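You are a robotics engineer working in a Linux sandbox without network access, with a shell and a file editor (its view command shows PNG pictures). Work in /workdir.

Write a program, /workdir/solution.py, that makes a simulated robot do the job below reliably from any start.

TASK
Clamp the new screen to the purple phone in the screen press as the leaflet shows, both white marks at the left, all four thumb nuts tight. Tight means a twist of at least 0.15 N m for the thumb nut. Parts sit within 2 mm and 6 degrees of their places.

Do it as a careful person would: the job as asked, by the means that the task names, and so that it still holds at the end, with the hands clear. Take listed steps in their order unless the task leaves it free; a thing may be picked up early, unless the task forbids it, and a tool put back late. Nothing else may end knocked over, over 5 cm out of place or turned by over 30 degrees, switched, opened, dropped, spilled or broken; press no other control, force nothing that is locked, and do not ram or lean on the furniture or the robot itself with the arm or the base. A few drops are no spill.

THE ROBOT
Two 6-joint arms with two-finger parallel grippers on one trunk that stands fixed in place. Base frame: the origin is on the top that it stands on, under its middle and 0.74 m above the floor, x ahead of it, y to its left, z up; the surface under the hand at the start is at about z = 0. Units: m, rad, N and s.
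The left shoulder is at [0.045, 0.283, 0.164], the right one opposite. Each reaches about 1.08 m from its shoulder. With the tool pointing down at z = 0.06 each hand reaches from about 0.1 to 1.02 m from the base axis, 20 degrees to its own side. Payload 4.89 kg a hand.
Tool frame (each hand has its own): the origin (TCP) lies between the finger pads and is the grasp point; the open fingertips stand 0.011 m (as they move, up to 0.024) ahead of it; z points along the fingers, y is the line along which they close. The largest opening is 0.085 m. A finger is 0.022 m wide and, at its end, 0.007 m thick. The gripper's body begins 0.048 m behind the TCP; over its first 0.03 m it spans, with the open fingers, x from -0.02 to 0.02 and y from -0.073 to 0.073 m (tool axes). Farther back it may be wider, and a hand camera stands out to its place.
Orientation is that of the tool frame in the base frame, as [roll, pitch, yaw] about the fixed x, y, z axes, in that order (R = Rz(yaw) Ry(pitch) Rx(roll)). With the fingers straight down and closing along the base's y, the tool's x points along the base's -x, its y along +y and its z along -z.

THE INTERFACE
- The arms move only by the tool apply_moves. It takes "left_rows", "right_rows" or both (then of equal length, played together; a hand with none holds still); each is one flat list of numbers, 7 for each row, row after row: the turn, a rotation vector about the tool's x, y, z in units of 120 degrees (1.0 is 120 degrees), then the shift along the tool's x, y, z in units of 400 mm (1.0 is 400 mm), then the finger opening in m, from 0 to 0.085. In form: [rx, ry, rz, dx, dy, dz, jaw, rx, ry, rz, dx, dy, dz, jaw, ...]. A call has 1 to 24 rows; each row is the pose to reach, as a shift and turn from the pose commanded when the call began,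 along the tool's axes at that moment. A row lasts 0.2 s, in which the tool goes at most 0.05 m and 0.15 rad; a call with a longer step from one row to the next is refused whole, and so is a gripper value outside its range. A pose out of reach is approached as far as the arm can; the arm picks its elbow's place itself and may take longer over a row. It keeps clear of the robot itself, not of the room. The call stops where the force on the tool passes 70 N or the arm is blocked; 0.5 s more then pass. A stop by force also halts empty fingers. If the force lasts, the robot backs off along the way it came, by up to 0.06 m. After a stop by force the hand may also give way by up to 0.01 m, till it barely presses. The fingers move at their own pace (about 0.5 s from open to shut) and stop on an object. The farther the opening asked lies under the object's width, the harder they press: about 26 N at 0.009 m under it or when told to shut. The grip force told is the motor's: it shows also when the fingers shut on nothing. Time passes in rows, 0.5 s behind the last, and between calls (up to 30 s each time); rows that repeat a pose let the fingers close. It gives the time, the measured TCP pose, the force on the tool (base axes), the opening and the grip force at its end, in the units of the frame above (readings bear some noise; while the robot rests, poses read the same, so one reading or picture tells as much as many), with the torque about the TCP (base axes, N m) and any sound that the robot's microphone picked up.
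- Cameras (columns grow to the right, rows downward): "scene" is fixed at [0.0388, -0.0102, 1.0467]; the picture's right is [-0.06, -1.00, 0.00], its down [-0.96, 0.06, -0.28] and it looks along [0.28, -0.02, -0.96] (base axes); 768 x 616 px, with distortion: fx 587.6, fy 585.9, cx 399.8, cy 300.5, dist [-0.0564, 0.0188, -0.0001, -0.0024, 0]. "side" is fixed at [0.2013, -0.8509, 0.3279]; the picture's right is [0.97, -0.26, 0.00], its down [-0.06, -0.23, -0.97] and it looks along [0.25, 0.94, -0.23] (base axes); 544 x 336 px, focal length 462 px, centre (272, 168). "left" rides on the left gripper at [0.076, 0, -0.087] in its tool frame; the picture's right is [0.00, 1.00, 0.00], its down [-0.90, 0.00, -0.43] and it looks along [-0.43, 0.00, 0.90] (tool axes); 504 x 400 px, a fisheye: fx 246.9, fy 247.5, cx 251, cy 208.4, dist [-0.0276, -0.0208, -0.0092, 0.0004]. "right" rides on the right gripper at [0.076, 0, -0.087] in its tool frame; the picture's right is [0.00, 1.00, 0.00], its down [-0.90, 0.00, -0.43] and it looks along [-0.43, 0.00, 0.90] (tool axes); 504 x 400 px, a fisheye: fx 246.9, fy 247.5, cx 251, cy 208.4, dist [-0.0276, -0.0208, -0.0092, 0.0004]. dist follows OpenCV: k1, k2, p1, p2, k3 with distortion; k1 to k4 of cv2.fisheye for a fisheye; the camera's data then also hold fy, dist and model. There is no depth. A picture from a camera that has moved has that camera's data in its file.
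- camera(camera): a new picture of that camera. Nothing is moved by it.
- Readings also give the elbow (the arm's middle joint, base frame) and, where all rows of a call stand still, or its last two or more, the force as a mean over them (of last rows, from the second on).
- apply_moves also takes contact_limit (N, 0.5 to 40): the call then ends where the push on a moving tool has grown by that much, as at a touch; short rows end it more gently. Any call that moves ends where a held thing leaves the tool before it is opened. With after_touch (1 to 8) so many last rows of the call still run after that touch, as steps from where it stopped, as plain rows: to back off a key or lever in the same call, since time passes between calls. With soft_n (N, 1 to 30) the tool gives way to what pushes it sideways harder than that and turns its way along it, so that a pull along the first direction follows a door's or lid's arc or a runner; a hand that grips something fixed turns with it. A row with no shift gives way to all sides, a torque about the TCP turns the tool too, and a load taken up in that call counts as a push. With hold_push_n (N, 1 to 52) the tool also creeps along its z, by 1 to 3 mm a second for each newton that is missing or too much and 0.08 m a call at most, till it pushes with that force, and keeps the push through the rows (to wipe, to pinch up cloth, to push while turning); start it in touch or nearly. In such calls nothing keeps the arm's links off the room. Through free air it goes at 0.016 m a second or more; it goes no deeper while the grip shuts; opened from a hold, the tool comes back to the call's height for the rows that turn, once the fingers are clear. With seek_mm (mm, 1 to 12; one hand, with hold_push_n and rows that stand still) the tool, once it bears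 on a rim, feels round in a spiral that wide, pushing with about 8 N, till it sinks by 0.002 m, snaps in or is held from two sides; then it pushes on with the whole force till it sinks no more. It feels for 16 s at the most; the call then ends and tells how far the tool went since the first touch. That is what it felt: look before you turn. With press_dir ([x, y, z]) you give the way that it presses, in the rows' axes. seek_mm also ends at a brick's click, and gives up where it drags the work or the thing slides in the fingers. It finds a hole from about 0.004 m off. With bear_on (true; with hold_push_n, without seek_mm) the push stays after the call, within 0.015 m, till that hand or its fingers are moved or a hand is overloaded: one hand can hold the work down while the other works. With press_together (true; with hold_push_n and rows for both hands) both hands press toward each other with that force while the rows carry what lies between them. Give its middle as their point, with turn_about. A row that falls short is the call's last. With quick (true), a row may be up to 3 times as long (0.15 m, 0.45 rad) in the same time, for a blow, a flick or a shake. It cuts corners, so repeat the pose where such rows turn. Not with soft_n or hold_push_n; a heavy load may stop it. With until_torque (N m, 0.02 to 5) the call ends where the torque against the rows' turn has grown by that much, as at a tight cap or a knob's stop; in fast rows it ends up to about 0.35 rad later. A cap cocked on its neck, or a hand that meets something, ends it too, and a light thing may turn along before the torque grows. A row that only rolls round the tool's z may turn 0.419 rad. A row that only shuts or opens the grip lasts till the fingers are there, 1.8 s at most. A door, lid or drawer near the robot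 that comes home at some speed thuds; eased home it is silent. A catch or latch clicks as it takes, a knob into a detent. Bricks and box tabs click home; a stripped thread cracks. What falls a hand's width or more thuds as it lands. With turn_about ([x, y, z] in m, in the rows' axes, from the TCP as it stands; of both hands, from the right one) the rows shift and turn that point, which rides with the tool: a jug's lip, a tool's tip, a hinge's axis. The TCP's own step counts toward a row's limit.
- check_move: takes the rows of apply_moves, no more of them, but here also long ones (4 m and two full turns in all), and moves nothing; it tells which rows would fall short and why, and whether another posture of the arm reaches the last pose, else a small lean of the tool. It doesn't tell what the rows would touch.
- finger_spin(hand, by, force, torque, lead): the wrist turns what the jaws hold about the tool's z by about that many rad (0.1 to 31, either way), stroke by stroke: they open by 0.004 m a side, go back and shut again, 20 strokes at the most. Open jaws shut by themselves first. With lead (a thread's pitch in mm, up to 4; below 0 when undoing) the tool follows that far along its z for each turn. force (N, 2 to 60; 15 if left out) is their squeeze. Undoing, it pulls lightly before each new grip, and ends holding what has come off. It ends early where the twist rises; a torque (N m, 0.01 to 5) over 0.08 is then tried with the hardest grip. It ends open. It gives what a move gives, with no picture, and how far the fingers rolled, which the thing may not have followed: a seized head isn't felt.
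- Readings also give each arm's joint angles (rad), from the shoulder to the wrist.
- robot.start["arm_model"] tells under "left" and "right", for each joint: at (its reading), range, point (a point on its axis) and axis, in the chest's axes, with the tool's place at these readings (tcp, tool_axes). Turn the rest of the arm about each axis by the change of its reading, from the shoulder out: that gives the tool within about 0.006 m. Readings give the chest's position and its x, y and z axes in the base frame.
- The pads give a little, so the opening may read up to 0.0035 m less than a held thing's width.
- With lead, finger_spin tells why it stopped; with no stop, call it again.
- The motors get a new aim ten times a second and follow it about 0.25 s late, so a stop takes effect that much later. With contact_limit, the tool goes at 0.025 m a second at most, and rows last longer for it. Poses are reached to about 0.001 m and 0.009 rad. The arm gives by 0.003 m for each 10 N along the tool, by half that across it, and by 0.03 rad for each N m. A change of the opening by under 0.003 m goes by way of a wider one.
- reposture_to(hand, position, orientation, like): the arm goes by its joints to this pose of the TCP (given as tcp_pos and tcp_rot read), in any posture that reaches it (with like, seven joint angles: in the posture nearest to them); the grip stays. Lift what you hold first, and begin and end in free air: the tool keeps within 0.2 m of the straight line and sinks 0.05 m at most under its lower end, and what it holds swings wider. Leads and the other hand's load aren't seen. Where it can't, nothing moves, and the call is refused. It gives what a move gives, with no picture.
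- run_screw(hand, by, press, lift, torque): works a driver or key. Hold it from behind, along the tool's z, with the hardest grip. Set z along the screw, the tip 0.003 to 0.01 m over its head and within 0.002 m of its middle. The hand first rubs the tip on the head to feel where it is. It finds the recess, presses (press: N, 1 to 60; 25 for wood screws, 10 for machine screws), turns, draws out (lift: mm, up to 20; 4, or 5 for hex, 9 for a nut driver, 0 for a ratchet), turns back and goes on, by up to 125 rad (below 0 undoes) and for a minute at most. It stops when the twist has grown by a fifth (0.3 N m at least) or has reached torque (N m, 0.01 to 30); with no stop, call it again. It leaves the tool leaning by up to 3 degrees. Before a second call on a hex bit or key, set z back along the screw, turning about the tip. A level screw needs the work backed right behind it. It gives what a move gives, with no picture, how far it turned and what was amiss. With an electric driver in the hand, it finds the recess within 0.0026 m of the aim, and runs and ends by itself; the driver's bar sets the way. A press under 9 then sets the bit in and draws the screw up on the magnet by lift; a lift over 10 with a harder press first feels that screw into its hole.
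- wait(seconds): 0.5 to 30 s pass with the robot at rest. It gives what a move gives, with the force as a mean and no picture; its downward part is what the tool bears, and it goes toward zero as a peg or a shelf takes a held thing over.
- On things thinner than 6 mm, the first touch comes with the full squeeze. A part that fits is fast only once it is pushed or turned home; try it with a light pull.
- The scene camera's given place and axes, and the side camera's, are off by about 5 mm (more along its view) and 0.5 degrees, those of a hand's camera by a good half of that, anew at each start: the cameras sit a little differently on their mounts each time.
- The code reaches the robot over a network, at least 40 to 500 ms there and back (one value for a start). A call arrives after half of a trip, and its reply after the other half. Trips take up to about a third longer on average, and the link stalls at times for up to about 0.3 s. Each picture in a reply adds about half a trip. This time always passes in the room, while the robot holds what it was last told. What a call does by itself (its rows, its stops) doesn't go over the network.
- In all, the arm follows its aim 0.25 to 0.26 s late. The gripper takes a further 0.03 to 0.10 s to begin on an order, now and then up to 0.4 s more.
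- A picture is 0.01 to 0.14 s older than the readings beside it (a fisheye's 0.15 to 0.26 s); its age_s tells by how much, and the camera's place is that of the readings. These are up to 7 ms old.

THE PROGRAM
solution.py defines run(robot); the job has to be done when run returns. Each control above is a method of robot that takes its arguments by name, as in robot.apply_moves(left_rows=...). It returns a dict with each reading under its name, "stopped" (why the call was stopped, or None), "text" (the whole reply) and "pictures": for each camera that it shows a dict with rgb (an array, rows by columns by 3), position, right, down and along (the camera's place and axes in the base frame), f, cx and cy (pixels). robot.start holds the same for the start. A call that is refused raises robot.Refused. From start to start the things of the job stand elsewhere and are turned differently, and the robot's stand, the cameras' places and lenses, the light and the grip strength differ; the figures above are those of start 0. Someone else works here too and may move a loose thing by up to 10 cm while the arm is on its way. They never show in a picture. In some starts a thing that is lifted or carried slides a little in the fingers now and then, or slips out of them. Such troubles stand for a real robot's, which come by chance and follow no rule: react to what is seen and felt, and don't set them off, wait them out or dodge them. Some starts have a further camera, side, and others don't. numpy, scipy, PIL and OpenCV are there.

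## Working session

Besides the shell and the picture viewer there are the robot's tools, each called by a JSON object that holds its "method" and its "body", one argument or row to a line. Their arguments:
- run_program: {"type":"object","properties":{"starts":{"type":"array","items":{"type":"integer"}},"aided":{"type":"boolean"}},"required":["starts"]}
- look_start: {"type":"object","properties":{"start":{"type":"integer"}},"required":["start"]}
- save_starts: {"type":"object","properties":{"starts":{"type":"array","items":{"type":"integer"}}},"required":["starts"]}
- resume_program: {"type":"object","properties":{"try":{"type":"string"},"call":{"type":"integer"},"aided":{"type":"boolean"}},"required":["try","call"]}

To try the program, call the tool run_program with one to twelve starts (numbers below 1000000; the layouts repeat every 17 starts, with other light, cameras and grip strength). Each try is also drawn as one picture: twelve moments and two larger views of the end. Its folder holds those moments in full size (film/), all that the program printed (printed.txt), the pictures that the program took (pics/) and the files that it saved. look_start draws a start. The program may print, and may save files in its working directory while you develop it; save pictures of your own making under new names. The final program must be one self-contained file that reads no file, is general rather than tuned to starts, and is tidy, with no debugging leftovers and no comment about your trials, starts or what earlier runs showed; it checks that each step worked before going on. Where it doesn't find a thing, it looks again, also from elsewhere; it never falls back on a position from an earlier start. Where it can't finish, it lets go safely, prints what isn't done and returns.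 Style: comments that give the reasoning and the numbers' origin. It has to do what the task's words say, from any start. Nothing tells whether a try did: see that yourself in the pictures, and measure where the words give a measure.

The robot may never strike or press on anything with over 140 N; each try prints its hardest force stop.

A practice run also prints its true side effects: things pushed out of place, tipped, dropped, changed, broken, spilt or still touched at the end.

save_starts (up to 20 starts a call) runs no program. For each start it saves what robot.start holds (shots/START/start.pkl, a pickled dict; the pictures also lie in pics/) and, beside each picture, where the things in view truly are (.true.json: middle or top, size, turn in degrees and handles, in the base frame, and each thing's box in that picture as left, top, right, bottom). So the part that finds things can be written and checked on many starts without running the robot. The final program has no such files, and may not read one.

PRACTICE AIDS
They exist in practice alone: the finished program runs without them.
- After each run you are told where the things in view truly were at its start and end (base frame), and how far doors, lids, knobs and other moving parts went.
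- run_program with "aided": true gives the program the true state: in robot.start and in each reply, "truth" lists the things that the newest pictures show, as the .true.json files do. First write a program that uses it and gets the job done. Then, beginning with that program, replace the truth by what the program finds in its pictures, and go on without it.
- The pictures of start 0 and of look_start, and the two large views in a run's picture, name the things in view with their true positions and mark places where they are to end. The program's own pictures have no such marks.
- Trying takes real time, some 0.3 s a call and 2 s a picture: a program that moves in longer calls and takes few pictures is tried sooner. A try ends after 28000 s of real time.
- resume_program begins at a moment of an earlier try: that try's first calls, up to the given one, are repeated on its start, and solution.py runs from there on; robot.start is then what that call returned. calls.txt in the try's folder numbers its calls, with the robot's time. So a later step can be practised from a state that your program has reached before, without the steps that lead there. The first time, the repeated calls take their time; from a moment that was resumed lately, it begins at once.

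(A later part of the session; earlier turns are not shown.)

```bash
cd /workdir; cat src/40_job.py
```

```text
# --------------------------------------------------------------------------------------
# The job
# --------------------------------------------------------------------------------------
FACING = -np.pi / 2             # the press's yaw with its label towards the robot
ORDER = SLABS + ('bar',) + RINGS
PITCH = 1.0                     # mm, of the 6 mm studs
RUN_DOWN = 26.0                 # rad: 4.1 mm of the 5.4 mm from a thread's start to the buffer
# N m. The stages end half as high again as the 0.15 asked. The fingers may slip on a nut at
# that twist, so the test whether it still turns is made a little lower.
STAGES, PROOF = (0.07, 0.14, 0.22), 0.19
FAST_ANGLE = 0.8                # rad: the fingers give this much on a nut that doesn't turn
TRIES = 8
# Pushes (N) that count as a touch. Parts that fit the nest closely rub on it with 4 N.
TOUCH = {'phone': 9, 'screen': 4, 'pad': 9, 'plate': 9, 'bar': 6, 'buffer': 6, 'nut': 4}
# Heights over the seat that count as home where that is more than 2 mm. The fingertips meet
# the phone before the screen does; a buffer that is well on its stud slides the rest when let go;
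# a nut drops 3.5 mm over the stud's end before its thread bites.
HOME = {'screen': 0.006, 'buffer': 0.008, 'nut': 0.0078}


class Job:
    def __init__(self, robot):
        self.robot = robot
        self.arms = [Arm(robot, 'left'), Arm(robot, 'right')]
        self.cameras = Cameras(robot, self.arms)
        self.bench = self.planner = self.chooser = self.lookout = None
        self.tight = False

    def survey(self):
        """Find the bench, the press and what parts show. Where the start's pictures don't do,
        the hands draw up and back, which frees the fixed camera's view and widens their own."""
        views = {name: self.cameras.view(name, self.robot.start['pictures'][name]) for name in self.cameras.names}
        self.bench = self.cameras.find_bench(views)
        for _ in range(2):
            if self.bench is None:
                for arm in self.arms:
                    arm.slide(arm.tool.moved(0.05 * UP + 0.15 * (arm.link.base - arm.tool.p) * [1, 1, 0]))
                views = {name: self.cameras.look(name) for name in self.cameras.names}
                self.bench = self.cameras.find_bench(views)
        if self.bench is None:
            raise Trouble("the mats can't be found")
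        self.planner = Planner(self.bench, self.arms)
        self.chooser = Chooser(self.bench, self.planner)
        self.lookout = Lookout(self.cameras, self.chooser)
        self.lookout.find_press(views.values())
        for view in views.values():
            self.bench.notice(view)

    def persist(self, step, *arguments):
        """Do a step; after trouble, get clear and try again."""
        for attempt in range(TRIES):
            try:
                if attempt:
                    self.recover()
                return step(*arguments)
            except (Trouble, self.robot.Refused) as trouble:
                print(f'Trouble: {trouble}')
        raise Trouble(f'{TRIES} tries failed')

    @staticmethod
    def rise(arm):
        if headroom(arm.tool, arm.load) > 0.005:
            top = way_up(arm.tool, arm.out, arm.load)[-1]
            arm.slide(arm.tool.moved(0.012 * arm.out), 0.004)       # slowly past the walls and studs
            arm.slide(top)
        arm.out = UP

    def let_go(self, arm):
        load, arm.load, arm.out = arm.load, None, steepest(arm.tool.R)
        arm.set_jaws(span(load.kind, load.pose.inverse()) + SPARE)
        self.rise(arm)

    def work_free(self, arm):
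        """Lift a load that may be wedged, and leave it if it is: it must not take the press with
        it, which weighs 7.7 N. Tells whether it came free."""
        place, kind = arm.tool @ arm.load.pose, arm.load.kind
        wedged = arm.slide(arm.tool.moved(0.04 * UP), 0.004, soft_n=3, contact_limit=6)
        if wedged:
            self.lookout.doubt(kind, place.p)
            self.let_go(arm)
        return not wedged

    def recover(self):
        """Leave both hands empty at travelling height."""
        for arm in self.arms:
            if arm.load and not arm.holding:        # the call ended where the part fell
                self.lookout.last_seen[arm.load.kind] = arm.tool.p
                self.lookout.doubt(arm.load.kind, arm.tool.p)
                arm.load = None
            elif not arm.load and abs(arm.gap - arm.opening) > 0.003:   # shut on something
                arm.set_jaws(np.clip(arm.gap + SPARE, arm.opening, OPEN))
            elif arm.load and headroom(arm.tool, arm.load) > 0.015:
                self.work_free(arm)
            self.rise(arm)
            if arm.load:
                self.set_down(arm)

    # ---- the press ----
    def face_press(self):
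        """Turn the press if its label doesn't face the robot: the leaflet's left and the robot's
        left are then the same."""
        if not self.lookout.label_known:
            raise Trouble('no camera gets near enough to the press')
        centre = self.bench.press.p
        for _ in range(4):
            angle = wrap(FACING - self.bench.press.yaw)
            if abs(angle) < np.pi / 4:
                return
            self.turn_press(centre, angle if abs(angle) < 1.8 else angle / 2)
        raise Trouble("the press doesn't turn")

    def turn_press(self, centre, angle):
        """Hold one end of the nest and turn the press flat on the bench (lifted, it would sag in
        the fingers), round a point near `centre` where its corners pass the things beside it."""
        def swing(pivot, hold):
            press = self.bench.press
            return [Pose.flat(*pivot, press.yaw + angle * share) @ hold for share in np.linspace(0, 1, 19)]

        rim = np.c_[rectangle(*SIZE['press'][:2], 0.002, 0.012)[:, :2], np.zeros(40)]
        beside = self.bench.mats + [part.box for part in self.bench.loose]

        def squeeze(pivot):
            swept = np.vstack([pose.out(rim) for pose in swing(pivot, Pose([0, 0, 0.001]))])
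            return 0.1 * np.linalg.norm(pivot - centre) - min(0.012, *(box.distance(swept).min() for box in beside))

        pivot = min(centre + corners(*[np.linspace(-0.024, 0.024, 7)] * 2, [0]), key=squeeze)
        # The nest's end is 0.077 m across; at this height the tips stay 2 mm over the base.
        ends = [Pose([x, 0, 0.0325], tool_axes(heading)) for x in (-0.0635, 0.0635) for heading in (0, np.pi)]

        def awkward(option):
            arm, hold = option
            poses = [self.bench.press @ hold] + swing(pivot, hold)
            rolls = np.array([arm.link.config(pose)[5] for pose in poses])
            unwinds = np.abs(np.diff(rolls)).max() > 1
            cost = self.planner.cost(arm, poses + way_up(poses[0]), OPEN) + self.chooser.failures(arm, poses[0])
            return np.inf if unwinds else cost

        arm, hold = min(itertools.product(self.arms, ends), key=awkward)
        if np.isinf(awkward((arm, hold))):
            raise Trouble('no arm can turn the press')
        arm.opening = OPEN
        self.planner.travel(arm, way_up(self.bench.press @ hold)[-1], swing(pivot, hold)[::6])
        self.lookout.track_press(self.cameras.look(arm.side))
        self.go_down(arm, self.bench.press @ hold, 0.02)
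        arm.set_jaws(0.0)
        if abs(arm.gap - 2 * NEST_OUTER[1]) > 0.004:
            raise Trouble('the fingers missed the nest')
        poses = swing(pivot, hold)
        stopped = arm.slide(poses[0], 0.005) or arm.play(poses[1:])
        turned = arm.tool @ hold.inverse()
        self.bench.press = Pose.flat(*turned.p[:2], 0, turned.yaw)
        arm.set_jaws(OPEN)
        self.rise(arm)
        self.lookout.track_press(self.cameras.look(arm.side))
        if stopped:
            raise Trouble(f'turning the press was stopped ({stopped})')

    # ---- taking a part ----
    def go_down(self, arm, goal, height, out=UP):
        """Bring the open fingers down round something, aiming anew at that height over the goal."""
        before, arm.out = goal.moved(out * height / out[2]), out
        touched = arm.slide(before, 0.005, contact_limit=6)
        if not touched:
            arm.settle(before, 0.0015)
            touched = arm.slide(goal, 0.004, contact_limit=6)
        if (arm.tool.p - goal.p)[2] > 0.004:
            self.chooser.failed.append((arm, goal))
            raise Trouble('the fingers met something on their way down' if touched else 'the arm fell short')
        if not touched:
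            arm.settle(goal, 0.0008)

    @staticmethod
    def touch_down(arm, goal, beyond):
        """Go down till something is touched, at most that far under the goal. The last stretch
        is slow, since the arm's mass makes even 25 mm a second a hard knock."""
        touched = arm.slide(goal.moved(0.007 * UP), 0.005, contact_limit=3)
        return touched or arm.slide(goal.moved(-beyond * UP), 0.001, contact_limit=3)

    def drag(self, part):
        """Pull a part that can't be gripped into the open by the friction of the fingertips."""
        plan = self.chooser.dragging(part)
        self.lookout.doubt(part.kind, part.pose.p + (plan[2] if plan else 0))
        if plan is None:
            raise Trouble(f'no arm can reach the {part.kind}')
        arm, touch, shift = plan
        self.chooser.failed.append((arm, touch))    # if it has to be done again, then differently
        arm.opening = 0.0
        self.planner.travel(arm, way_up(touch)[-1], [touch, touch.moved(shift)])
        if self.touch_down(arm, touch, 0.012):
            for _ in range(round(np.linalg.norm(shift) / 0.03)):
                arm.slide(arm.tool.moved(0.03 * shift / np.linalg.norm(shift)), 0.002, hold_push_n=4,
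                          press_dir=(-arm.tool.R[2]).tolist())
        self.rise(arm)

    def reach_for(self, kind):
        """Bring a hand over a part of this kind. Gives the part and a grip, once the part has
        been examined, or measured from about where that grip begins."""
        part, seen_by = self.lookout.candidate(kind), None
        for _ in range(5):
            self.lookout.last_seen[kind] = part.pose.p
            grip = NO_GRIP if part.askew else self.chooser.picking(part, self.seats(kind))
            if grip is NO_GRIP and part.examined:
                grip = self.chooser.rescuing(part)
            if grip is NO_GRIP:
                if part.examined:
                    self.drag(part)
                else:
                    self.lookout.doubt(kind, part.pose.p)
                part = self.lookout.candidate(kind)
                continue
            arm, way = grip.arm, way_up(part.pose @ grip.hold, grip.out)
            sure = part.examined or arm is seen_by and np.linalg.norm(way[-1].p - arm.tool.p) < 0.03
            arm.opening = grip.opening
            self.planner.travel(arm, way[-1], way)
            if sure:
                return part, grip
            part, seen_by = self.lookout.locate(arm, part), arm
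        raise Trouble(f'no grip is found for the {kind}')

    def pick(self, part, grip):
        arm, kind, goal = grip.arm, part.kind, part.pose @ grip.hold
        try:
            self.go_down(arm, goal, max(SIZE[kind][2], 0.016 * part.askew) + 0.004, grip.out)
            arm.set_jaws(0.0)
            # An askew part may shift between the fingers; it will be looked at again anyway.
            if not arm.holding or not part.askew and not -0.004 < arm.gap - SIZE[kind][1] < 0.0025:
                self.chooser.failed.append((arm, goal))
                gap = arm.gap
                arm.set_jaws(grip.opening)
                raise Trouble(f'the fingers shut to {gap:.4f} m, which is not the width of the {kind}')
        except Trouble:
            self.lookout.doubt(kind, part.pose.p)
            raise
        # The pads centre and square the part; along and into them it stays where it lay.
        axes = grip.hold.R.T @ turn(UP * np.arctan2(-grip.hold.R[0, 1], grip.hold.R[1, 1]) * (kind in RINGS))
        centre = Pose(arm.tool.into(middle(kind, part.pose).p) * [1, 0, 1], axes)
        arm.load = Part(kind, centre @ Pose([0, 0, -SIZE[kind][2] / 2]))
        self.bench.loose = [other for other in self.bench.loose if other.pose.apart(part.pose) > 0.01]
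        if grip.direct:
            self.lookout.note_load(arm)
        if part.askew and not self.work_free(arm):
            self.chooser.failed.append((arm, goal))
            raise Trouble(f'the {kind} is wedged')
        self.rise(arm)

    # ---- putting it down ----
    def seats(self, kind):
        return [self.bench.press @ seat for seat in self.bench.seats(kind)]

    def carry(self, arm, seat, spins=False):
        way = way_up(seat @ arm.load.pose.inverse(), UP, arm.load)
        self.planner.travel(arm, way[-1], way + all_round(way[0]) * spins)

    @staticmethod
    def hover(arm, seat, height, within):
        """Hold the load still at this height over a seat."""
        goal = seat.moved(height * UP) @ arm.load.pose.inverse()
        if arm.slide(goal, 0.01, contact_limit=6):
            raise Trouble(f'the {arm.load.kind} met something on its way down')
        arm.settle(goal, within)

    @staticmethod
    def lower(arm, seat):
        """Go down till the load touches or is 1.5 mm under its seat, giving way to what pushes
        it sideways. Gives the height over the seat at which it ends."""
        goal = seat @ arm.load.pose.inverse()
        arm.slide(arm.towards(goal.moved(-0.0015 * UP)), 0.001, soft_n=1.5, contact_limit=TOUCH[arm.load.kind])
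        return (arm.tool.p - goal.p)[2]

    @staticmethod
    def feel(arm, seat):
        """Let the load, which rests on a rim or a stud's end, feel round for its way in."""
        arm.play([arm.tool] * 3, hold_push_n=10, seek_mm=4, press_dir=(-arm.tool.R[2]).tolist())
        return ((arm.tool @ arm.load.pose).p - seat.p)[2]

    def set_down(self, arm):
        """Lay the load on a bare spot, to be taken anew from there."""
        kind = arm.load.kind
        release, rest = self.chooser.resting_place(arm, self.seats(kind))
        if release is None:
            raise Trouble(f'no place to set the {kind} down')
        self.carry(arm, release)
        self.touch_down(arm, release @ arm.load.pose.inverse(), 0.002)
        self.let_go(arm)
        self.bench.loose.append(Part(kind, rest, 2.0))
        if kind in self.lookout.doubts:
            self.lookout.doubt(kind, rest.p)

    def insert(self, arm, seat):
        """Put the load into the nest or over the studs; `seat` is in the press's frame."""
        kind = arm.load.kind
        entry, home = NEST_TOP if kind in SLABS else STUD_TOP, HOME.get(kind, 0.002)
        for _ in range(3):
            for height in sorted({STUD_TOP, entry}, reverse=True):
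                self.hover(arm, self.bench.press @ seat, height + 0.008 - SEAT[kind], 0.003)
                self.lookout.check_load(arm)
            goal = self.bench.press @ seat
            self.hover(arm, goal, entry + 0.003 - SEAT[kind], 0.0007)
            height = self.lower(arm, goal)
            if height < home and kind == 'screen':  # nothing guides it, and its recess leaves 0.7 mm
                self.hover(arm, goal, height + 0.0008, 0.0004)
            if height < home or kind != 'screen' and self.feel(arm, goal) < home:
                return
        raise Trouble(f"the {kind} doesn't go into its place")

    def fit(self, kind):
        """Fetch the next part of this kind and put it in its place. One that lies upside down
        takes two moves to be righted."""
        if not self.bench.missing(kind):
            return
        for _ in range(6):
            part, grip = self.reach_for(kind)
            self.pick(part, grip)
            arm = grip.arm
            goal = self.chooser.placing(arm, arm.load, self.seats(kind))[1] if grip.direct else None
            if goal is not None:
                break
            self.set_down(arm)
        else:
            raise Trouble(f"the {kind} can't be brought to the press")
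        part = Part(kind, self.bench.press.inverse() @ goal)
        self.carry(arm, goal, kind == 'nut')
        self.insert(arm, part.pose)
        self.bench.fitted.append(part)
        if kind == 'nut':
            self.run_down(arm)
        else:
            self.let_go(arm)
        self.lookout.verify(arm, part)

    def stand_over(self, kind, seat):
        """Bring the handier arm over a fitted part, and see that it is there. Gives the arm, an
        upright hold and the part's pose as seen."""
        while self.bench.missing(kind):
            self.fit(kind)
        part = min((part for part in self.bench.fitted if part.kind == kind), key=lambda part: part.pose.apart(seat))
        ways = [(arm, hold, way_up(self.bench.press @ seat @ hold)) for arm in self.arms for hold in holds(kind, 0.0)]
        arm, hold, way = min(ways, key=lambda option: self.planner.cost(option[0], option[2], opening_for(kind)))
        arm.opening = opening_for(kind)
        self.planner.travel(arm, way[-1], way + all_round(way[0]) * (kind == 'nut'))
        return arm, hold, self.lookout.verify(arm, part)

    def centre_screen(self):
        """The screen may have come to lie on the phone's rim, up to 2.5 mm off. Then the shut
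        fingertips slide it home, overshooting by what the arm gives."""
        seat = Pose.flat(*self.bench.fitted[0].pose.p[:2], SEAT['screen'])
        for allowed in (0.0013, 0.0013, 0.0016, 0.002):
            arm, hold, seen = self.stand_over('screen', seat)
            distance = seen.apart(seat)
            if distance < allowed:
                return
            arm.set_jaws(0.0)
            # It is pushed by its marked half, since the mark is what was measured.
            touch = self.bench.press @ seen @ Pose([-0.012, 0, SIZE['screen'][2] + tip_reach(0)], hold.R)
            self.touch_down(arm, touch, 0.003)
            shift = self.bench.press.R @ (seat.p - seen.p) * [1, 1, 0] * (1 + 0.0006 / distance)
            arm.slide(arm.tool.moved(shift), 0.0005, hold_push_n=4)
            self.rise(arm)
        raise Trouble("the screen doesn't stay in the middle")

    # ---- the nuts ----
    def spin(self, arm, angle, torque):
        """Turn the nut between the fingers clockwise by this angle, or till it takes this twist.
        Gives how far the fingers went, and whether the twist was reached."""
        arm.load, arm.opening, total = None, opening_for('nut'), 0.0
        for _ in range(3):                          # a call lasts for about three turns
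            reply = arm.read(self.robot.finger_spin(hand=arm.side, by=angle - total, torque=torque, lead=PITCH))
            total, why = total + reply['fingers rolled'], reply['stopped']
            if why or total > angle - 1:
                break
        if why and 'twist' not in why and 'too hard' not in why:
            raise Trouble(f'turning a nut was stopped ({why})')
        return total, bool(why)

    def run_down(self, arm):
        """Spin a nut down to just over its buffer. Tightened alone, it would lever the bar's
        other end up so far that no nut could be started there."""
        self.spin(arm, RUN_DOWN, STAGES[0])
        self.rise(arm)

    def tighten(self, seat, torque):
        """Twist a nut to the torque. Gives the angle that this took."""
        arm, hold, _ = self.stand_over('nut', seat)
        self.go_down(arm, self.bench.press @ seat.moved(0.0005 * UP) @ hold, 0.016)
        angle, resisted = self.spin(arm, 18, torque)
        self.rise(arm)
        if not resisted:
            raise Trouble('a nut turns without getting tight')
        return angle

    def tighten_all(self):
        """Crosswise and by stages, so that the screen is pressed evenly. Tightening one nut
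        eases others, so up to three more rounds follow, till none of them turns any more."""
        seats = [Pose.flat(*STUDS[k], SEAT['nut']) for k in (0, 3, 1, 2)]
        for torque in STAGES + (PROOF,) * 3:
            angles = [self.persist(self.tighten, seat, torque) for seat in seats]
            if torque == PROOF and max(angles) < FAST_ANGLE:
                break
        self.tight = True

    def withdraw(self):
        """End with both hands empty and well over the bench. A part that can't be taken to a
        bare spot is set down straight below."""
        try:
            if self.lookout:
                self.recover()
        except (Trouble, self.robot.Refused) as trouble:
            print(f'Trouble: {trouble}')
        for arm in self.arms:
            held, arm.load = arm.load, None
            if held:
                arm.slide(Pose(arm.tool.p * [1, 1, 0], arm.tool.R), 0.005, contact_limit=4)
                arm.set_jaws(opening_for(held.kind))
            self.rise(arm)
            if arm.tool.p[2] < 0.2:
                arm.slide(arm.tool.moved(0.06 * UP), contact_limit=10)

    def undone(self):
        left = [f'fit the {kind} ({self.bench.missing(kind) if self.bench else COUNT[kind]} to go)'
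                for kind in ORDER if not self.bench or self.bench.missing(kind)]
        return left + ['tighten the nuts'] * (not self.tight)

    def work(self):
        self.survey()
        for arm in self.arms:
            self.persist(self.lookout.calibrate, arm)
        self.persist(self.face_press)
        for kind in ORDER:
            while self.bench.missing(kind):
                self.persist(self.fit, kind)
            if kind == 'screen':
                self.persist(self.centre_screen)
        self.tighten_all()
```

```bash
cd /workdir; cat src/37_sight.py src/50_run.py src/25_bench.py
```

```text
# --------------------------------------------------------------------------------------
# Looking
# --------------------------------------------------------------------------------------
# How far a pose may differ from its guess (shifts, then turns, in the part's axes).
HELD = (0.002, 0.0002, 0.0006, 0.005, 0.015, 0.004)     # the pads fix it across its width
SLID = (0.008, 0.0005, 0.004, 0.02, 0.2, 0.01)
SEATED = (0.002, 0.002, 0.0005, 1e-5, 1e-5, 0.005)
THREADED = (0.0007, 0.0007, 0.003, 1e-5, 1e-5, 1e-5)
PRESS_AT_REST = (0.0015, 0.0015, 1e-5, 1e-5, 1e-5, 0.012)
# Of its edges, over 0.6 agree where a part is, and under 0.35 where it isn't.
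PRESENT = 0.5


def held_pose(view, kind, guess):
    """(pose, share) of a part in the fingers: near the guess, unless a pose farther off fits
    clearly better. A ring is too small to tell its tilt or its depth."""
    snug, loose = [spread[:2] + (0.0006, 1e-5, 1e-5, 1e-5) if kind in RINGS else spread for spread in (HELD, SLID)]
    near, far = measure([view], kind, guess, snug), measure([view], kind, guess, loose, reaches=(12, 8, 5, 3, 2, 2))
    return far if far[1] > near[1] + 0.15 else near


class Cameras:
    def __init__(self, robot, arms):
        self.robot, self.arms = robot, {arm.side: arm for arm in arms}
        self.names = [name for name in ('scene', 'left', 'right') if name in robot.start['pictures']]
        self.shifts = {}                            # corrections of the fixed camera's place
        self.beige = {}

    def view(self, name, picture):
        """The picture with the robot's own body masked out."""
        arm = self.arms.get(name)
        view = View(picture, arm, arm and arm.tool)
        view.given = view.given.moved(self.shifts.get(name, 0))
        balls = [TRUNK]
        for other in self.arms.values():
            centres, radii = other.link.balls(other.config, hand_balls(other.gap))
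            balls.append(np.c_[centres[0], radii][:Linkage.OUTER if other is arm else None])
        fingers = [arm.tool.out(solid) for solid in finger_solids(arm.gap)] if arm else []
        view.hidden = view.masked([ball[:3] + ball[3] * BALL_SKIN for ball in np.vstack(balls)] + fingers)
        self.beige[name] = view.balance(self.beige.get(name))
        return view

    def look(self, name):
        self.arms.get(name, self.arms['left']).rest()
        return self.view(name, self.robot.camera(camera=name)['pictures'][name])

    def find_bench(self, views):
        """The bench as placed by the mats, or None. A view may take one mat for the other, so
        the views vote; the hands' nearer cameras count most and set the fixed one right."""
        seen = [(name, score * (3 if view.arm else 1), pose) for name, view in views.items()
                for score, pose in match(view, 'mats', (0.15, 0.5), (-0.45, 0.45), 0.0, least=0.3)]
        groups = [[other for other in seen if other[2].apart(one[2]) < 0.03] for one in seen]
        group = max(groups, key=lambda group: (len(group), sum(weight for _, weight, _ in group)), default=[])
        if len(group) < 2:
            return None
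        centre = np.average([pose.p for _, _, pose in group], 0, [weight for _, weight, _ in group])
        for name, _, pose in group:
            if name not in self.arms:
                self.shifts[name] = centre - pose.p
                views[name].given = views[name].given.moved(centre - pose.p)
        return Bench(Pose(centre), find_leaflet(views.values(), Pose(centre)))


class Lookout:
    """Keeps what is known of the bench up to date, moving the hands' cameras as needed."""

    def __init__(self, cameras, chooser):
        self.cameras, self.chooser = cameras, chooser
        self.bench, self.planner = chooser.bench, chooser.planner
        self.label_known = False
        self.last_seen = {}                         # where to begin a search for each kind
        self.doubts = {}                            # kinds that may lie askew, with spots to examine

    def spots(self, near):
        """A spot, then a dozen more that cover the worktop, the nearest first."""
        (x0, x1), (y0, y1) = self.bench.region()
        grid = corners(np.linspace(x0 + 0.15, x1 - 0.11, 3), np.linspace(y0 + 0.13, y1 - 0.13, 4), [0])
        return [near * [1, 1, 0], *grid[np.argsort(np.linalg.norm(grid - near, axis=1))]]

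    def inwards(self, spot):
        """Where to stand for a spot: over it, else ever nearer to the mats."""
        return [spot + share * (self.bench.frame.p - spot) for share in (0, 0.15, 0.3, 0.6)]

    def sweep(self, near):
        """Yields ever more views of the worktop: the fixed camera's, now that the arms stand
        elsewhere, then the hands' from 0.3 m up or more, beginning round the point `near`."""
        yield self.cameras.look('scene'), None
        for spot in self.spots(near):
            options = (self.chooser.viewpoints(stand, height, self.planner.arms)
                       for stand in self.inwards(spot) for height in (0.22, 0.32))
            for _, arm, pose in next(filter(None, options), [])[:1]:
                self.planner.travel(arm, pose)
                yield self.cameras.look(arm.side), spot

    def circle(self, stations):
        views = []
        for _, arm, pose in stations:
            arm.opening = OPEN
            self.planner.travel(arm, pose)
            views.append(self.cameras.look(arm.side))
        return views

    def surround(self, spot):
        """Close views of a spot from at least two sides, if there are such."""
        for stand in self.inwards(spot * [1, 1, 0]):
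            stations = min((self.chooser.stations(stand, arm) for arm in self.planner.arms),
                           key=lambda chosen: sum(cost - 3 for cost, _, _ in chosen))
            if len(stations) > 1:
                return self.circle(stations)
        return []

    # ---- the press ----
    def find_press(self, views):
        """The press's rough pose from these views, else from further ones."""
        found = [self.bench.spot_press(view, hidden=self.bench.clutter_mask(view)) for view in views]
        further = (self.bench.spot_press(view) for view, _ in self.sweep(self.bench.frame.p))
        best = max(filter(None, found), key=lambda one: one[0], default=None) or next(filter(None, further), None)
        if best is None:
            raise Trouble("the press can't be found")
        self.bench.press = best[1]

    def press_near(self, view, hidden=None):
        """The press's rough pose, if its shape shows within 0.13 m of its last place."""
        last = self.bench.press
        found = self.bench.spot_press(view, last.p, 0.13, hidden)
        return found and Pose.flat(*found[1].p, last.yaw + wrap(found[1].yaw - last.yaw, np.pi))

    def track_press(self, view, load=None):
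        """Measure the press anew. It stands loose, so where its edges aren't near their last
        place, its shape is sought farther off."""
        bench, last = self.bench, self.bench.press
        kind = 'filled press' if bench.fitted else 'press'
        covers = [Part(part.kind, last @ part.pose) for part in bench.fitted if part.kind not in SLABS]
        covers += [Part(load.kind, view.tool @ load.pose)] if load else []
        hidden = view.masked([Box.standing(part.pose, np.add(SIZE[part.kind], [0.004, 0.004, 0])).corners
                              for part in covers])
        pose, share = measure([view], kind, last, PRESS_AT_REST, hidden)
        guess = self.press_near(view, hidden) if share < 0.6 else None
        if guess:
            pose, share = max((pose, share), measure([view], kind, guess, LYING, hidden), key=lambda fit: fit[1])
        if share < 0.45:
            raise Trouble("the press doesn't show where it was")
        bench.press = pose

    def calibrate(self, arm):
        """View the empty press from three sides. That sets the arm's camera right, and the first
        time it also tells on which side the press's label is."""
        views = self.circle(self.chooser.stations(self.bench.press.p, arm))
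        if len(views) < 2:                          # this arm can only fetch parts for the other
            return
        for view in views:
            self.bench.press = self.press_near(view) or self.bench.press
        press, share = calibrate(arm, views, self.bench.press)
        if share < 0.5:
            raise Trouble(f"the {arm.side} camera's views of the press don't agree")
        contrast = 1.0 if self.label_known else sum(label_contrast(view, press) for view in views)
        if abs(contrast) < 0.05:
            raise Trouble("the press's label doesn't show")
        self.bench.press, self.label_known = press if contrast > 0 else press @ HALF_TURN, True
        for view in views:
            self.bench.notice(view, press.p, 0.17)

    # ---- loose parts ----
    def sightings(self, kind, near):
        """Yields the loose parts of this kind, the best seen first, then those that further
        views show."""
        views, told = self.sweep(near), []
        while True:
            parts = [part for part in self.bench.loose
                     if part.kind == kind and all(part.pose.apart(pose) > 0.03 for pose in told)]
            if parts:
                best = max(parts, key=lambda part: part.score)
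                told.append(best.pose)
                yield best
                continue
            view, spot = next(views, (None, None))
            if view is None:
                return
            self.bench.notice(view, spot, np.inf if spot is None else 0.26)

    def doubt(self, kind, spot):
        """Note a spot near which a part may lie askew. From then on, one look from above isn't
        trusted for any part of that kind."""
        self.doubts.setdefault(kind, []).append(spot)

    def candidate(self, kind):
        """The loose part of this kind to take next; it is searched for if none is known."""
        near = self.last_seen.get(kind, self.bench.press.p)
        parts = self.sightings(kind, near)
        if kind in self.doubts:
            leads = self.doubts[kind]
            spots = itertools.chain((leads.pop() for _ in range(len(leads))), (part.pose.p for part in parts),
                                    self.spots(self.bench.press.p))
            parts = (self.examine(kind, spot) for spot in spots)
        part = next(filter(None, parts), None)
        if part is None:
            self.doubt(kind, near)
            raise Trouble(f"a {kind} can't be found")
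        return part

    def locate(self, arm, part):
        """Measure a part from close by. It may have been moved by 0.1 m since it was seen."""
        view, kind = self.cameras.look(arm.side), part.kind
        self.bench.notice(view, part.pose.p, 0.13)
        near = [other for other in self.bench.loose if other.kind == kind and other.pose.apart(part.pose) < 0.18]
        found = min(near, key=lambda other: other.pose.apart(part.pose), default=None)
        if found is None:
            raise Trouble(f'the {kind} is no longer where it was seen')
        found.pose, share = measure([view], kind, found.pose)
        if kind in MARKED:
            found.pose, share = marked_way(kind, [view], found.pose)
        if share < PRESENT and found.pose.apart(part.pose) < 0.03:
            self.doubt(kind, found.pose.p)
            raise Trouble(f"the {kind}'s edges aren't those of one that lies flat")
        return found

    def recognise(self, kind, views, spot):
        """The loose parts of this kind that the views show near a spot, however they lie. A real
        one scores 1.3 or more unless it is half hidden; each grip that failed on it counts against it."""
        bench, parts = self.bench, []
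        for view in views:                          # the leaflet has pictures of all the parts
            view.hidden = bench.clutter_mask(view)
        for fit, rough in search(kind, views, spot, 0.16)[:COUNT[kind] + 3]:
            # No small part lies inside the nest's black walls, the stack or another part.
            solids = [part.box for part in parts] + bench.press_boxes(studs=False) * (kind not in SLABS)
            centre = middle(kind, rough)
            if fit < (0.38 if kind in SLABS else 0.52) or any(box.distance(centre.p) < 0 for box in solids):
                continue
            ground = max(bench.ground(centre.out([x * SIZE[kind][0], 0, 0])) for x in (-0.3, 0, 0.3))
            pose, share, steady = pin_down(kind, views, rough, ground)
            if kind in MARKED and steady:
                marked, mark_share = marked_way(kind, views, pose)
                pose = marked if mark_share > 0.35 else flipped(kind, pose)
            centre = middle(kind, pose)
            misses = sum(tried.apart(centre) < 0.02 for _, tried in self.chooser.failed)
            part = Part(kind, pose, fit + share - 0.1 * misses, 0.0)
            part.askew = not steady or pose.R[2, 2] < 0.99
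            if share > 0.45 and part.score > 1.1 and all(box.distance(centre.p) > SIZE[kind][2] / 2 - 0.003 for box in solids):
                parts.append(part)
        return parts

    def examine(self, kind, spot):
        """Look all round a spot for parts of this kind. Gives the one to take first: of those
        well seen an askew one, or the nearest. One far off is looked at again from close by."""
        bench, found = self.bench, []
        for _ in range(2):
            views, centre = self.surround(spot), Pose(spot)
            if not views:
                break
            for view in views if centre.apart(bench.press) < 0.16 else ():
                with suppress(Trouble):             # what fell may have moved the press, or hide it
                    self.track_press(view)
            for seat in bench.seats(kind) if centre.apart(bench.press) < 0.12 else ():
                seen, share = self.seated(views, Part(kind, seat))
                if share > 0.6 and seen.apart(seat) < 0.003:
                    bench.fitted.append(Part(kind, seat))
                    raise Trouble(f'the {kind} is in its place after all')
            found = sorted(self.recognise(kind, views, spot),
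                           key=lambda part: (part.score < 1.3, not part.askew, part.pose.apart(centre)))
            bench.loose = found + [old for old in bench.loose if (old.kind != kind or old.pose.apart(centre) > 0.1)
                                   and all(old.pose.apart(new.pose) > 0.015 for new in found)]
            if not found or found[0].pose.apart(centre) < 0.06:
                break
            spot = found[0].pose.p
        for part in found[:1]:
            part.examined = True
            return part
        return None

    # ---- parts in the hand and in the press ----
    def note_load(self, arm):
        """See how the part looks in the fingers before it is lifted. This close, the camera is
        off by a millimetre, so later pictures count only by how they differ from this one."""
        pose, share = held_pose(self.cameras.look(arm.side), arm.load.kind, arm.tool @ arm.load.pose)
        arm.load_seen = arm.tool.inverse() @ pose if share > 0.4 else arm.load.pose
        if np.linalg.norm(arm.load_seen.p - arm.load.pose.p) > 0.003:   # the fingers pushed it
            arm.load.pose = arm.load_seen

    def check_load(self, arm):
        """Measure whether the part has slid in the fingers, and the press under it."""
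        view = self.cameras.look(arm.side)
        pose, share = held_pose(view, arm.load.kind, arm.tool @ arm.load_seen)
        seen = arm.tool.inverse() @ pose
        slide = arm.load_seen.inverse() @ seen
        if share > 0.4 and (np.linalg.norm(slide.p) > 0.0008 or np.linalg.norm(turn_of(slide.R)) > 0.025):
            arm.load.pose, arm.load_seen = arm.load.pose @ slide, seen
        self.track_press(view, arm.load)

    def seated(self, views, part):
        """(pose in the press's frame, share) of a part in its seat. A seated screen's edges can't
        be told from the phone's rim. Its mark can be measured, but the phone has one in the same
        place, so it counts only where the rest of the phone's print is covered."""
        guess, spread = self.bench.press @ part.pose, SEATED
        if part.kind == 'nut':                      # it may be anywhere along its 5.4 mm of thread
            guess, spread = guess.moved(0.002 * UP), THREADED
        model = 'screen mark' if part.kind == 'screen' else part.kind
        pose, share = measure(views, model, guess, spread, reaches=(5, 3, 2, 2))
        if part.kind == 'screen' and (share < 0.65 or self.seated(views, self.bench.fitted[0])[1] > PRESENT):
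            share = 0.0
        return self.bench.press.inverse() @ pose, share

    def verify(self, arm, part):
        """See that a part which was felt to go home is there now that the hand has left it.
        Gives where it is; one that doesn't show counts as loose again."""
        view = self.cameras.look(arm.side)
        self.track_press(view)
        seen, share = self.seated([view], part)
        if share < PRESENT:
            self.bench.fitted.remove(part)
            self.doubt(part.kind, self.bench.press.out(part.pose.p))
            raise Trouble(f"the {part.kind} doesn't show in its place")
        if part.kind == 'phone' and seen.apart(part.pose) < 0.0015:
            part.pose = Pose.flat(*np.clip(seen.p[:2], -0.0005, 0.0005), SEAT['phone'])
        return seen


def run(robot):
    job = Job(robot)
    try:
        job.work()
    except (Trouble, robot.Refused) as trouble:
        print(f'Giving up: {trouble}. Not done: {", ".join(job.undone())}.')
    finally:
        job.withdraw()


# --------------------------------------------------------------------------------------
# What is known of the bench
# --------------------------------------------------------------------------------------
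class Trouble(Exception):
    """A step didn't work; the message says what was seen or felt."""


class Box:
    """A block given by its ranges of x, y and z in a frame."""

    def __init__(self, frame, xs, ys, zs):
        self.corners = frame.out(corners(xs, ys, zs))
        self.centre = Pose(self.corners.mean(0), frame.R)
        self.half = np.ptp([xs, ys, zs], axis=1) / 2
        self.top = self.corners[:, 2].max()

    @staticmethod
    def standing(frame, size):
        return Box(frame, (-size[0] / 2, size[0] / 2), (-size[1] / 2, size[1] / 2), (0, size[2]))

    def distance(self, points):
        over = np.abs(self.centre.into(points)) - self.half
        return np.linalg.norm(np.maximum(over, 0), axis=-1) + np.minimum(over.max(-1), 0)


class Part:
    def __init__(self, kind, pose, score=0.0, grain=np.inf):
        self.kind, self.pose, self.score = kind, pose, score
        self.grain = grain                          # metres a pixel in the view that showed it
        self.examined = False                       # just seen from several sides
        self.askew = False                          # propped up, on its edge or upside down

    @property
    def box(self):
        return Box.standing(self.pose, SIZE[self.kind])


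class Bench:
    def __init__(self, frame, leaflet):
        self.frame = frame
        self.furniture = [Box(frame, xs, ys, (0, height)) for xs, ys, height in FURNITURE.values()]
        # An unseen leaflet is given all the room behind the mats that it might take.
        half = LEAFLET_HALF if leaflet else 0.31
        sheet = (leaflet or frame.moved([0.18, 0, 0])) @ Pose([0, 0, 0], turn([0, np.arctan2(LEAFLET_DEPTH, LEAFLET_TOP), 0]))
        self.furniture.append(Box(sheet, (0, 0.12), (-half, half), (0, np.hypot(LEAFLET_DEPTH, LEAFLET_TOP))))
        self.mats = [Box.standing(frame.moved([0, y, 0]), SIZE['mat']) for y in (-MAT_OFFSET, MAT_OFFSET)]
        self.risers = frame.p + corners((-RISER_OFFSET, RISER_OFFSET), (-MAT_OFFSET, MAT_OFFSET), [0])
        self.mats += [Box.standing(Pose(spot), RISER) for spot in self.risers]
        self.press = None
        self.loose = []                             # parts, in the base frame
        self.fitted = []                            # parts, in the press's frame

    def missing(self, kind):
        return COUNT[kind] - sum(part.kind == kind for part in self.fitted)

    def seats(self, kind):
        """The free places for a part of this kind, in the press's frame."""
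        spots = STUDS if kind in RINGS else [(x, 0) for x, _ in STUDS[::2]] if kind == 'bar' else [(0, 0)]
        if kind == 'screen':                        # the recess of the phone as that lies
            spots = [self.fitted[0].pose.p[:2]]
        seats = [Pose.flat(x, y, SEAT[kind], np.pi / 2 * (kind == 'bar')) for x, y in spots]
        return [seat for seat in seats if all(part.kind != kind or part.pose.apart(seat) > 0.02 for part in self.fitted)]

    def press_boxes(self, studs=True):
        if self.press is None:
            return []
        (xo, yo), press = NEST_OUTER, self.press
        return ([Box.standing(press, SIZE['press'])]
                + [Box(press, (s * NEST_ARM_END, s * xo), (-yo, yo), (0, NEST_TOP)) for s in (1, -1)]
                + [Box.standing(press @ Pose.flat(x, y), (0.006, 0.006, STUD_TOP)) for x, y in STUDS if studs]
                + [Part(part.kind, press @ part.pose).box for part in self.fitted])

    def low_things(self, but=None):
        return self.mats + self.press_boxes() + [part.box for part in self.loose if part is not but]

    def ground(self, point):
        """The height that a small part would lie on at this place."""
        under = [box.top for box in self.mats + self.press_boxes() if box.half[:2].min() > 0.02
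                 and box.distance(np.r_[point[:2], box.centre.p[2]]) < 0]
        return max(under, default=0.0)

    def straddles(self, part):
        """Whether a small part may be tilted by a mat's edge under it."""
        rim = part.pose.out(outline(part.kind, 24)[:, :3] * [1, 1, 0])
        return part.kind not in SLABS and len({self.ground(point) for point in rim}) > 1

    def region(self, centre=None, radius=np.inf):
        """Ranges of x and y: the worktop, or its share round a centre."""
        centre = self.frame.p if centre is None else centre
        return [(max(low + origin, at - radius), min(high + origin, at + radius))
                for (low, high), origin, at in zip(WORKTOP, self.frame.p, centre)]

    def clutter_mask(self, view):
        return view.masked([box.corners for box in self.furniture[2:] if box.distance(view.pose.p) > 0.05])

    def spot_press(self, view, centre=None, radius=np.inf, hidden=None):
        """(score, pose) of the press in this view, either way round, or None."""
        found = match(view, 'press', *self.region(centre, radius), 0.0, hidden, least=0.4)
        return found[0] if found else None

    def notice(self, view, centre=None, radius=np.inf):
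        """Bring the list of loose parts up to date with a view. Where it shows the bench at
        least about as finely as earlier views did, its word counts."""
        xs, ys = self.region(centre, radius)
        if xs[0] >= xs[1] or ys[0] >= ys[1]:
            return
        hidden = self.clutter_mask(view)
        # The nest's black corners would pass for nuts, and fitted parts for loose ones.
        without_press = view.masked([box.corners for box in self.press_boxes()[1:]], hidden)
        grey = any(self.missing(kind) for kind in ('phone', 'screen', 'plate'))
        seen = []
        for kind in ['plate'] * grey + [kind for kind in ('pad', 'bar') + RINGS if self.missing(kind)]:
            for score, pose in match(view, kind, xs, ys, RISER[2] * (kind in SLABS), without_press):
                pose = view.lowered(pose, self.ground(pose.p), SIZE[kind][2])
                name, pose = tell_slab(view, pose) if kind == 'plate' else (kind, pose)
                # Bare metal between the nest's corners looks a little like a grey slab.
                doubtful = kind == 'plate' and score < 0.72 and pose.apart(self.press) < 0.07
                if self.missing(name) and not doubtful:
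                    seen.append(Part(name, pose, score, view.grain(pose.p)))
        for part in list(self.loose):
            x, y, _ = part.pose.p
            in_sight = view.shows(view.project(part.box.corners), without_press).mean() > 0.8
            renewed = any(new.pose.apart(part.pose) < 0.02 for new in seen)
            if (xs[0] < x < xs[1] and ys[0] < y < ys[1] and (in_sight or renewed)
                    and view.grain(part.pose.p) < max(1.3 * part.grain, 0.0013)):
                self.loose.remove(part)
        self.loose += [new for new in seen if all(new.pose.apart(old.pose) > 0.02 for old in self.loose)]
        # What is printed on a slab looks a little like a small part.
        slabs = [part for part in self.loose if part.kind in SLABS]
        self.loose = [part for part in self.loose if part.kind in SLABS or part.score > 0.75 or all(
            outside(*slab.pose.into(part.pose.p)[:2], slab.kind) > 0.003 for slab in slabs)]
```

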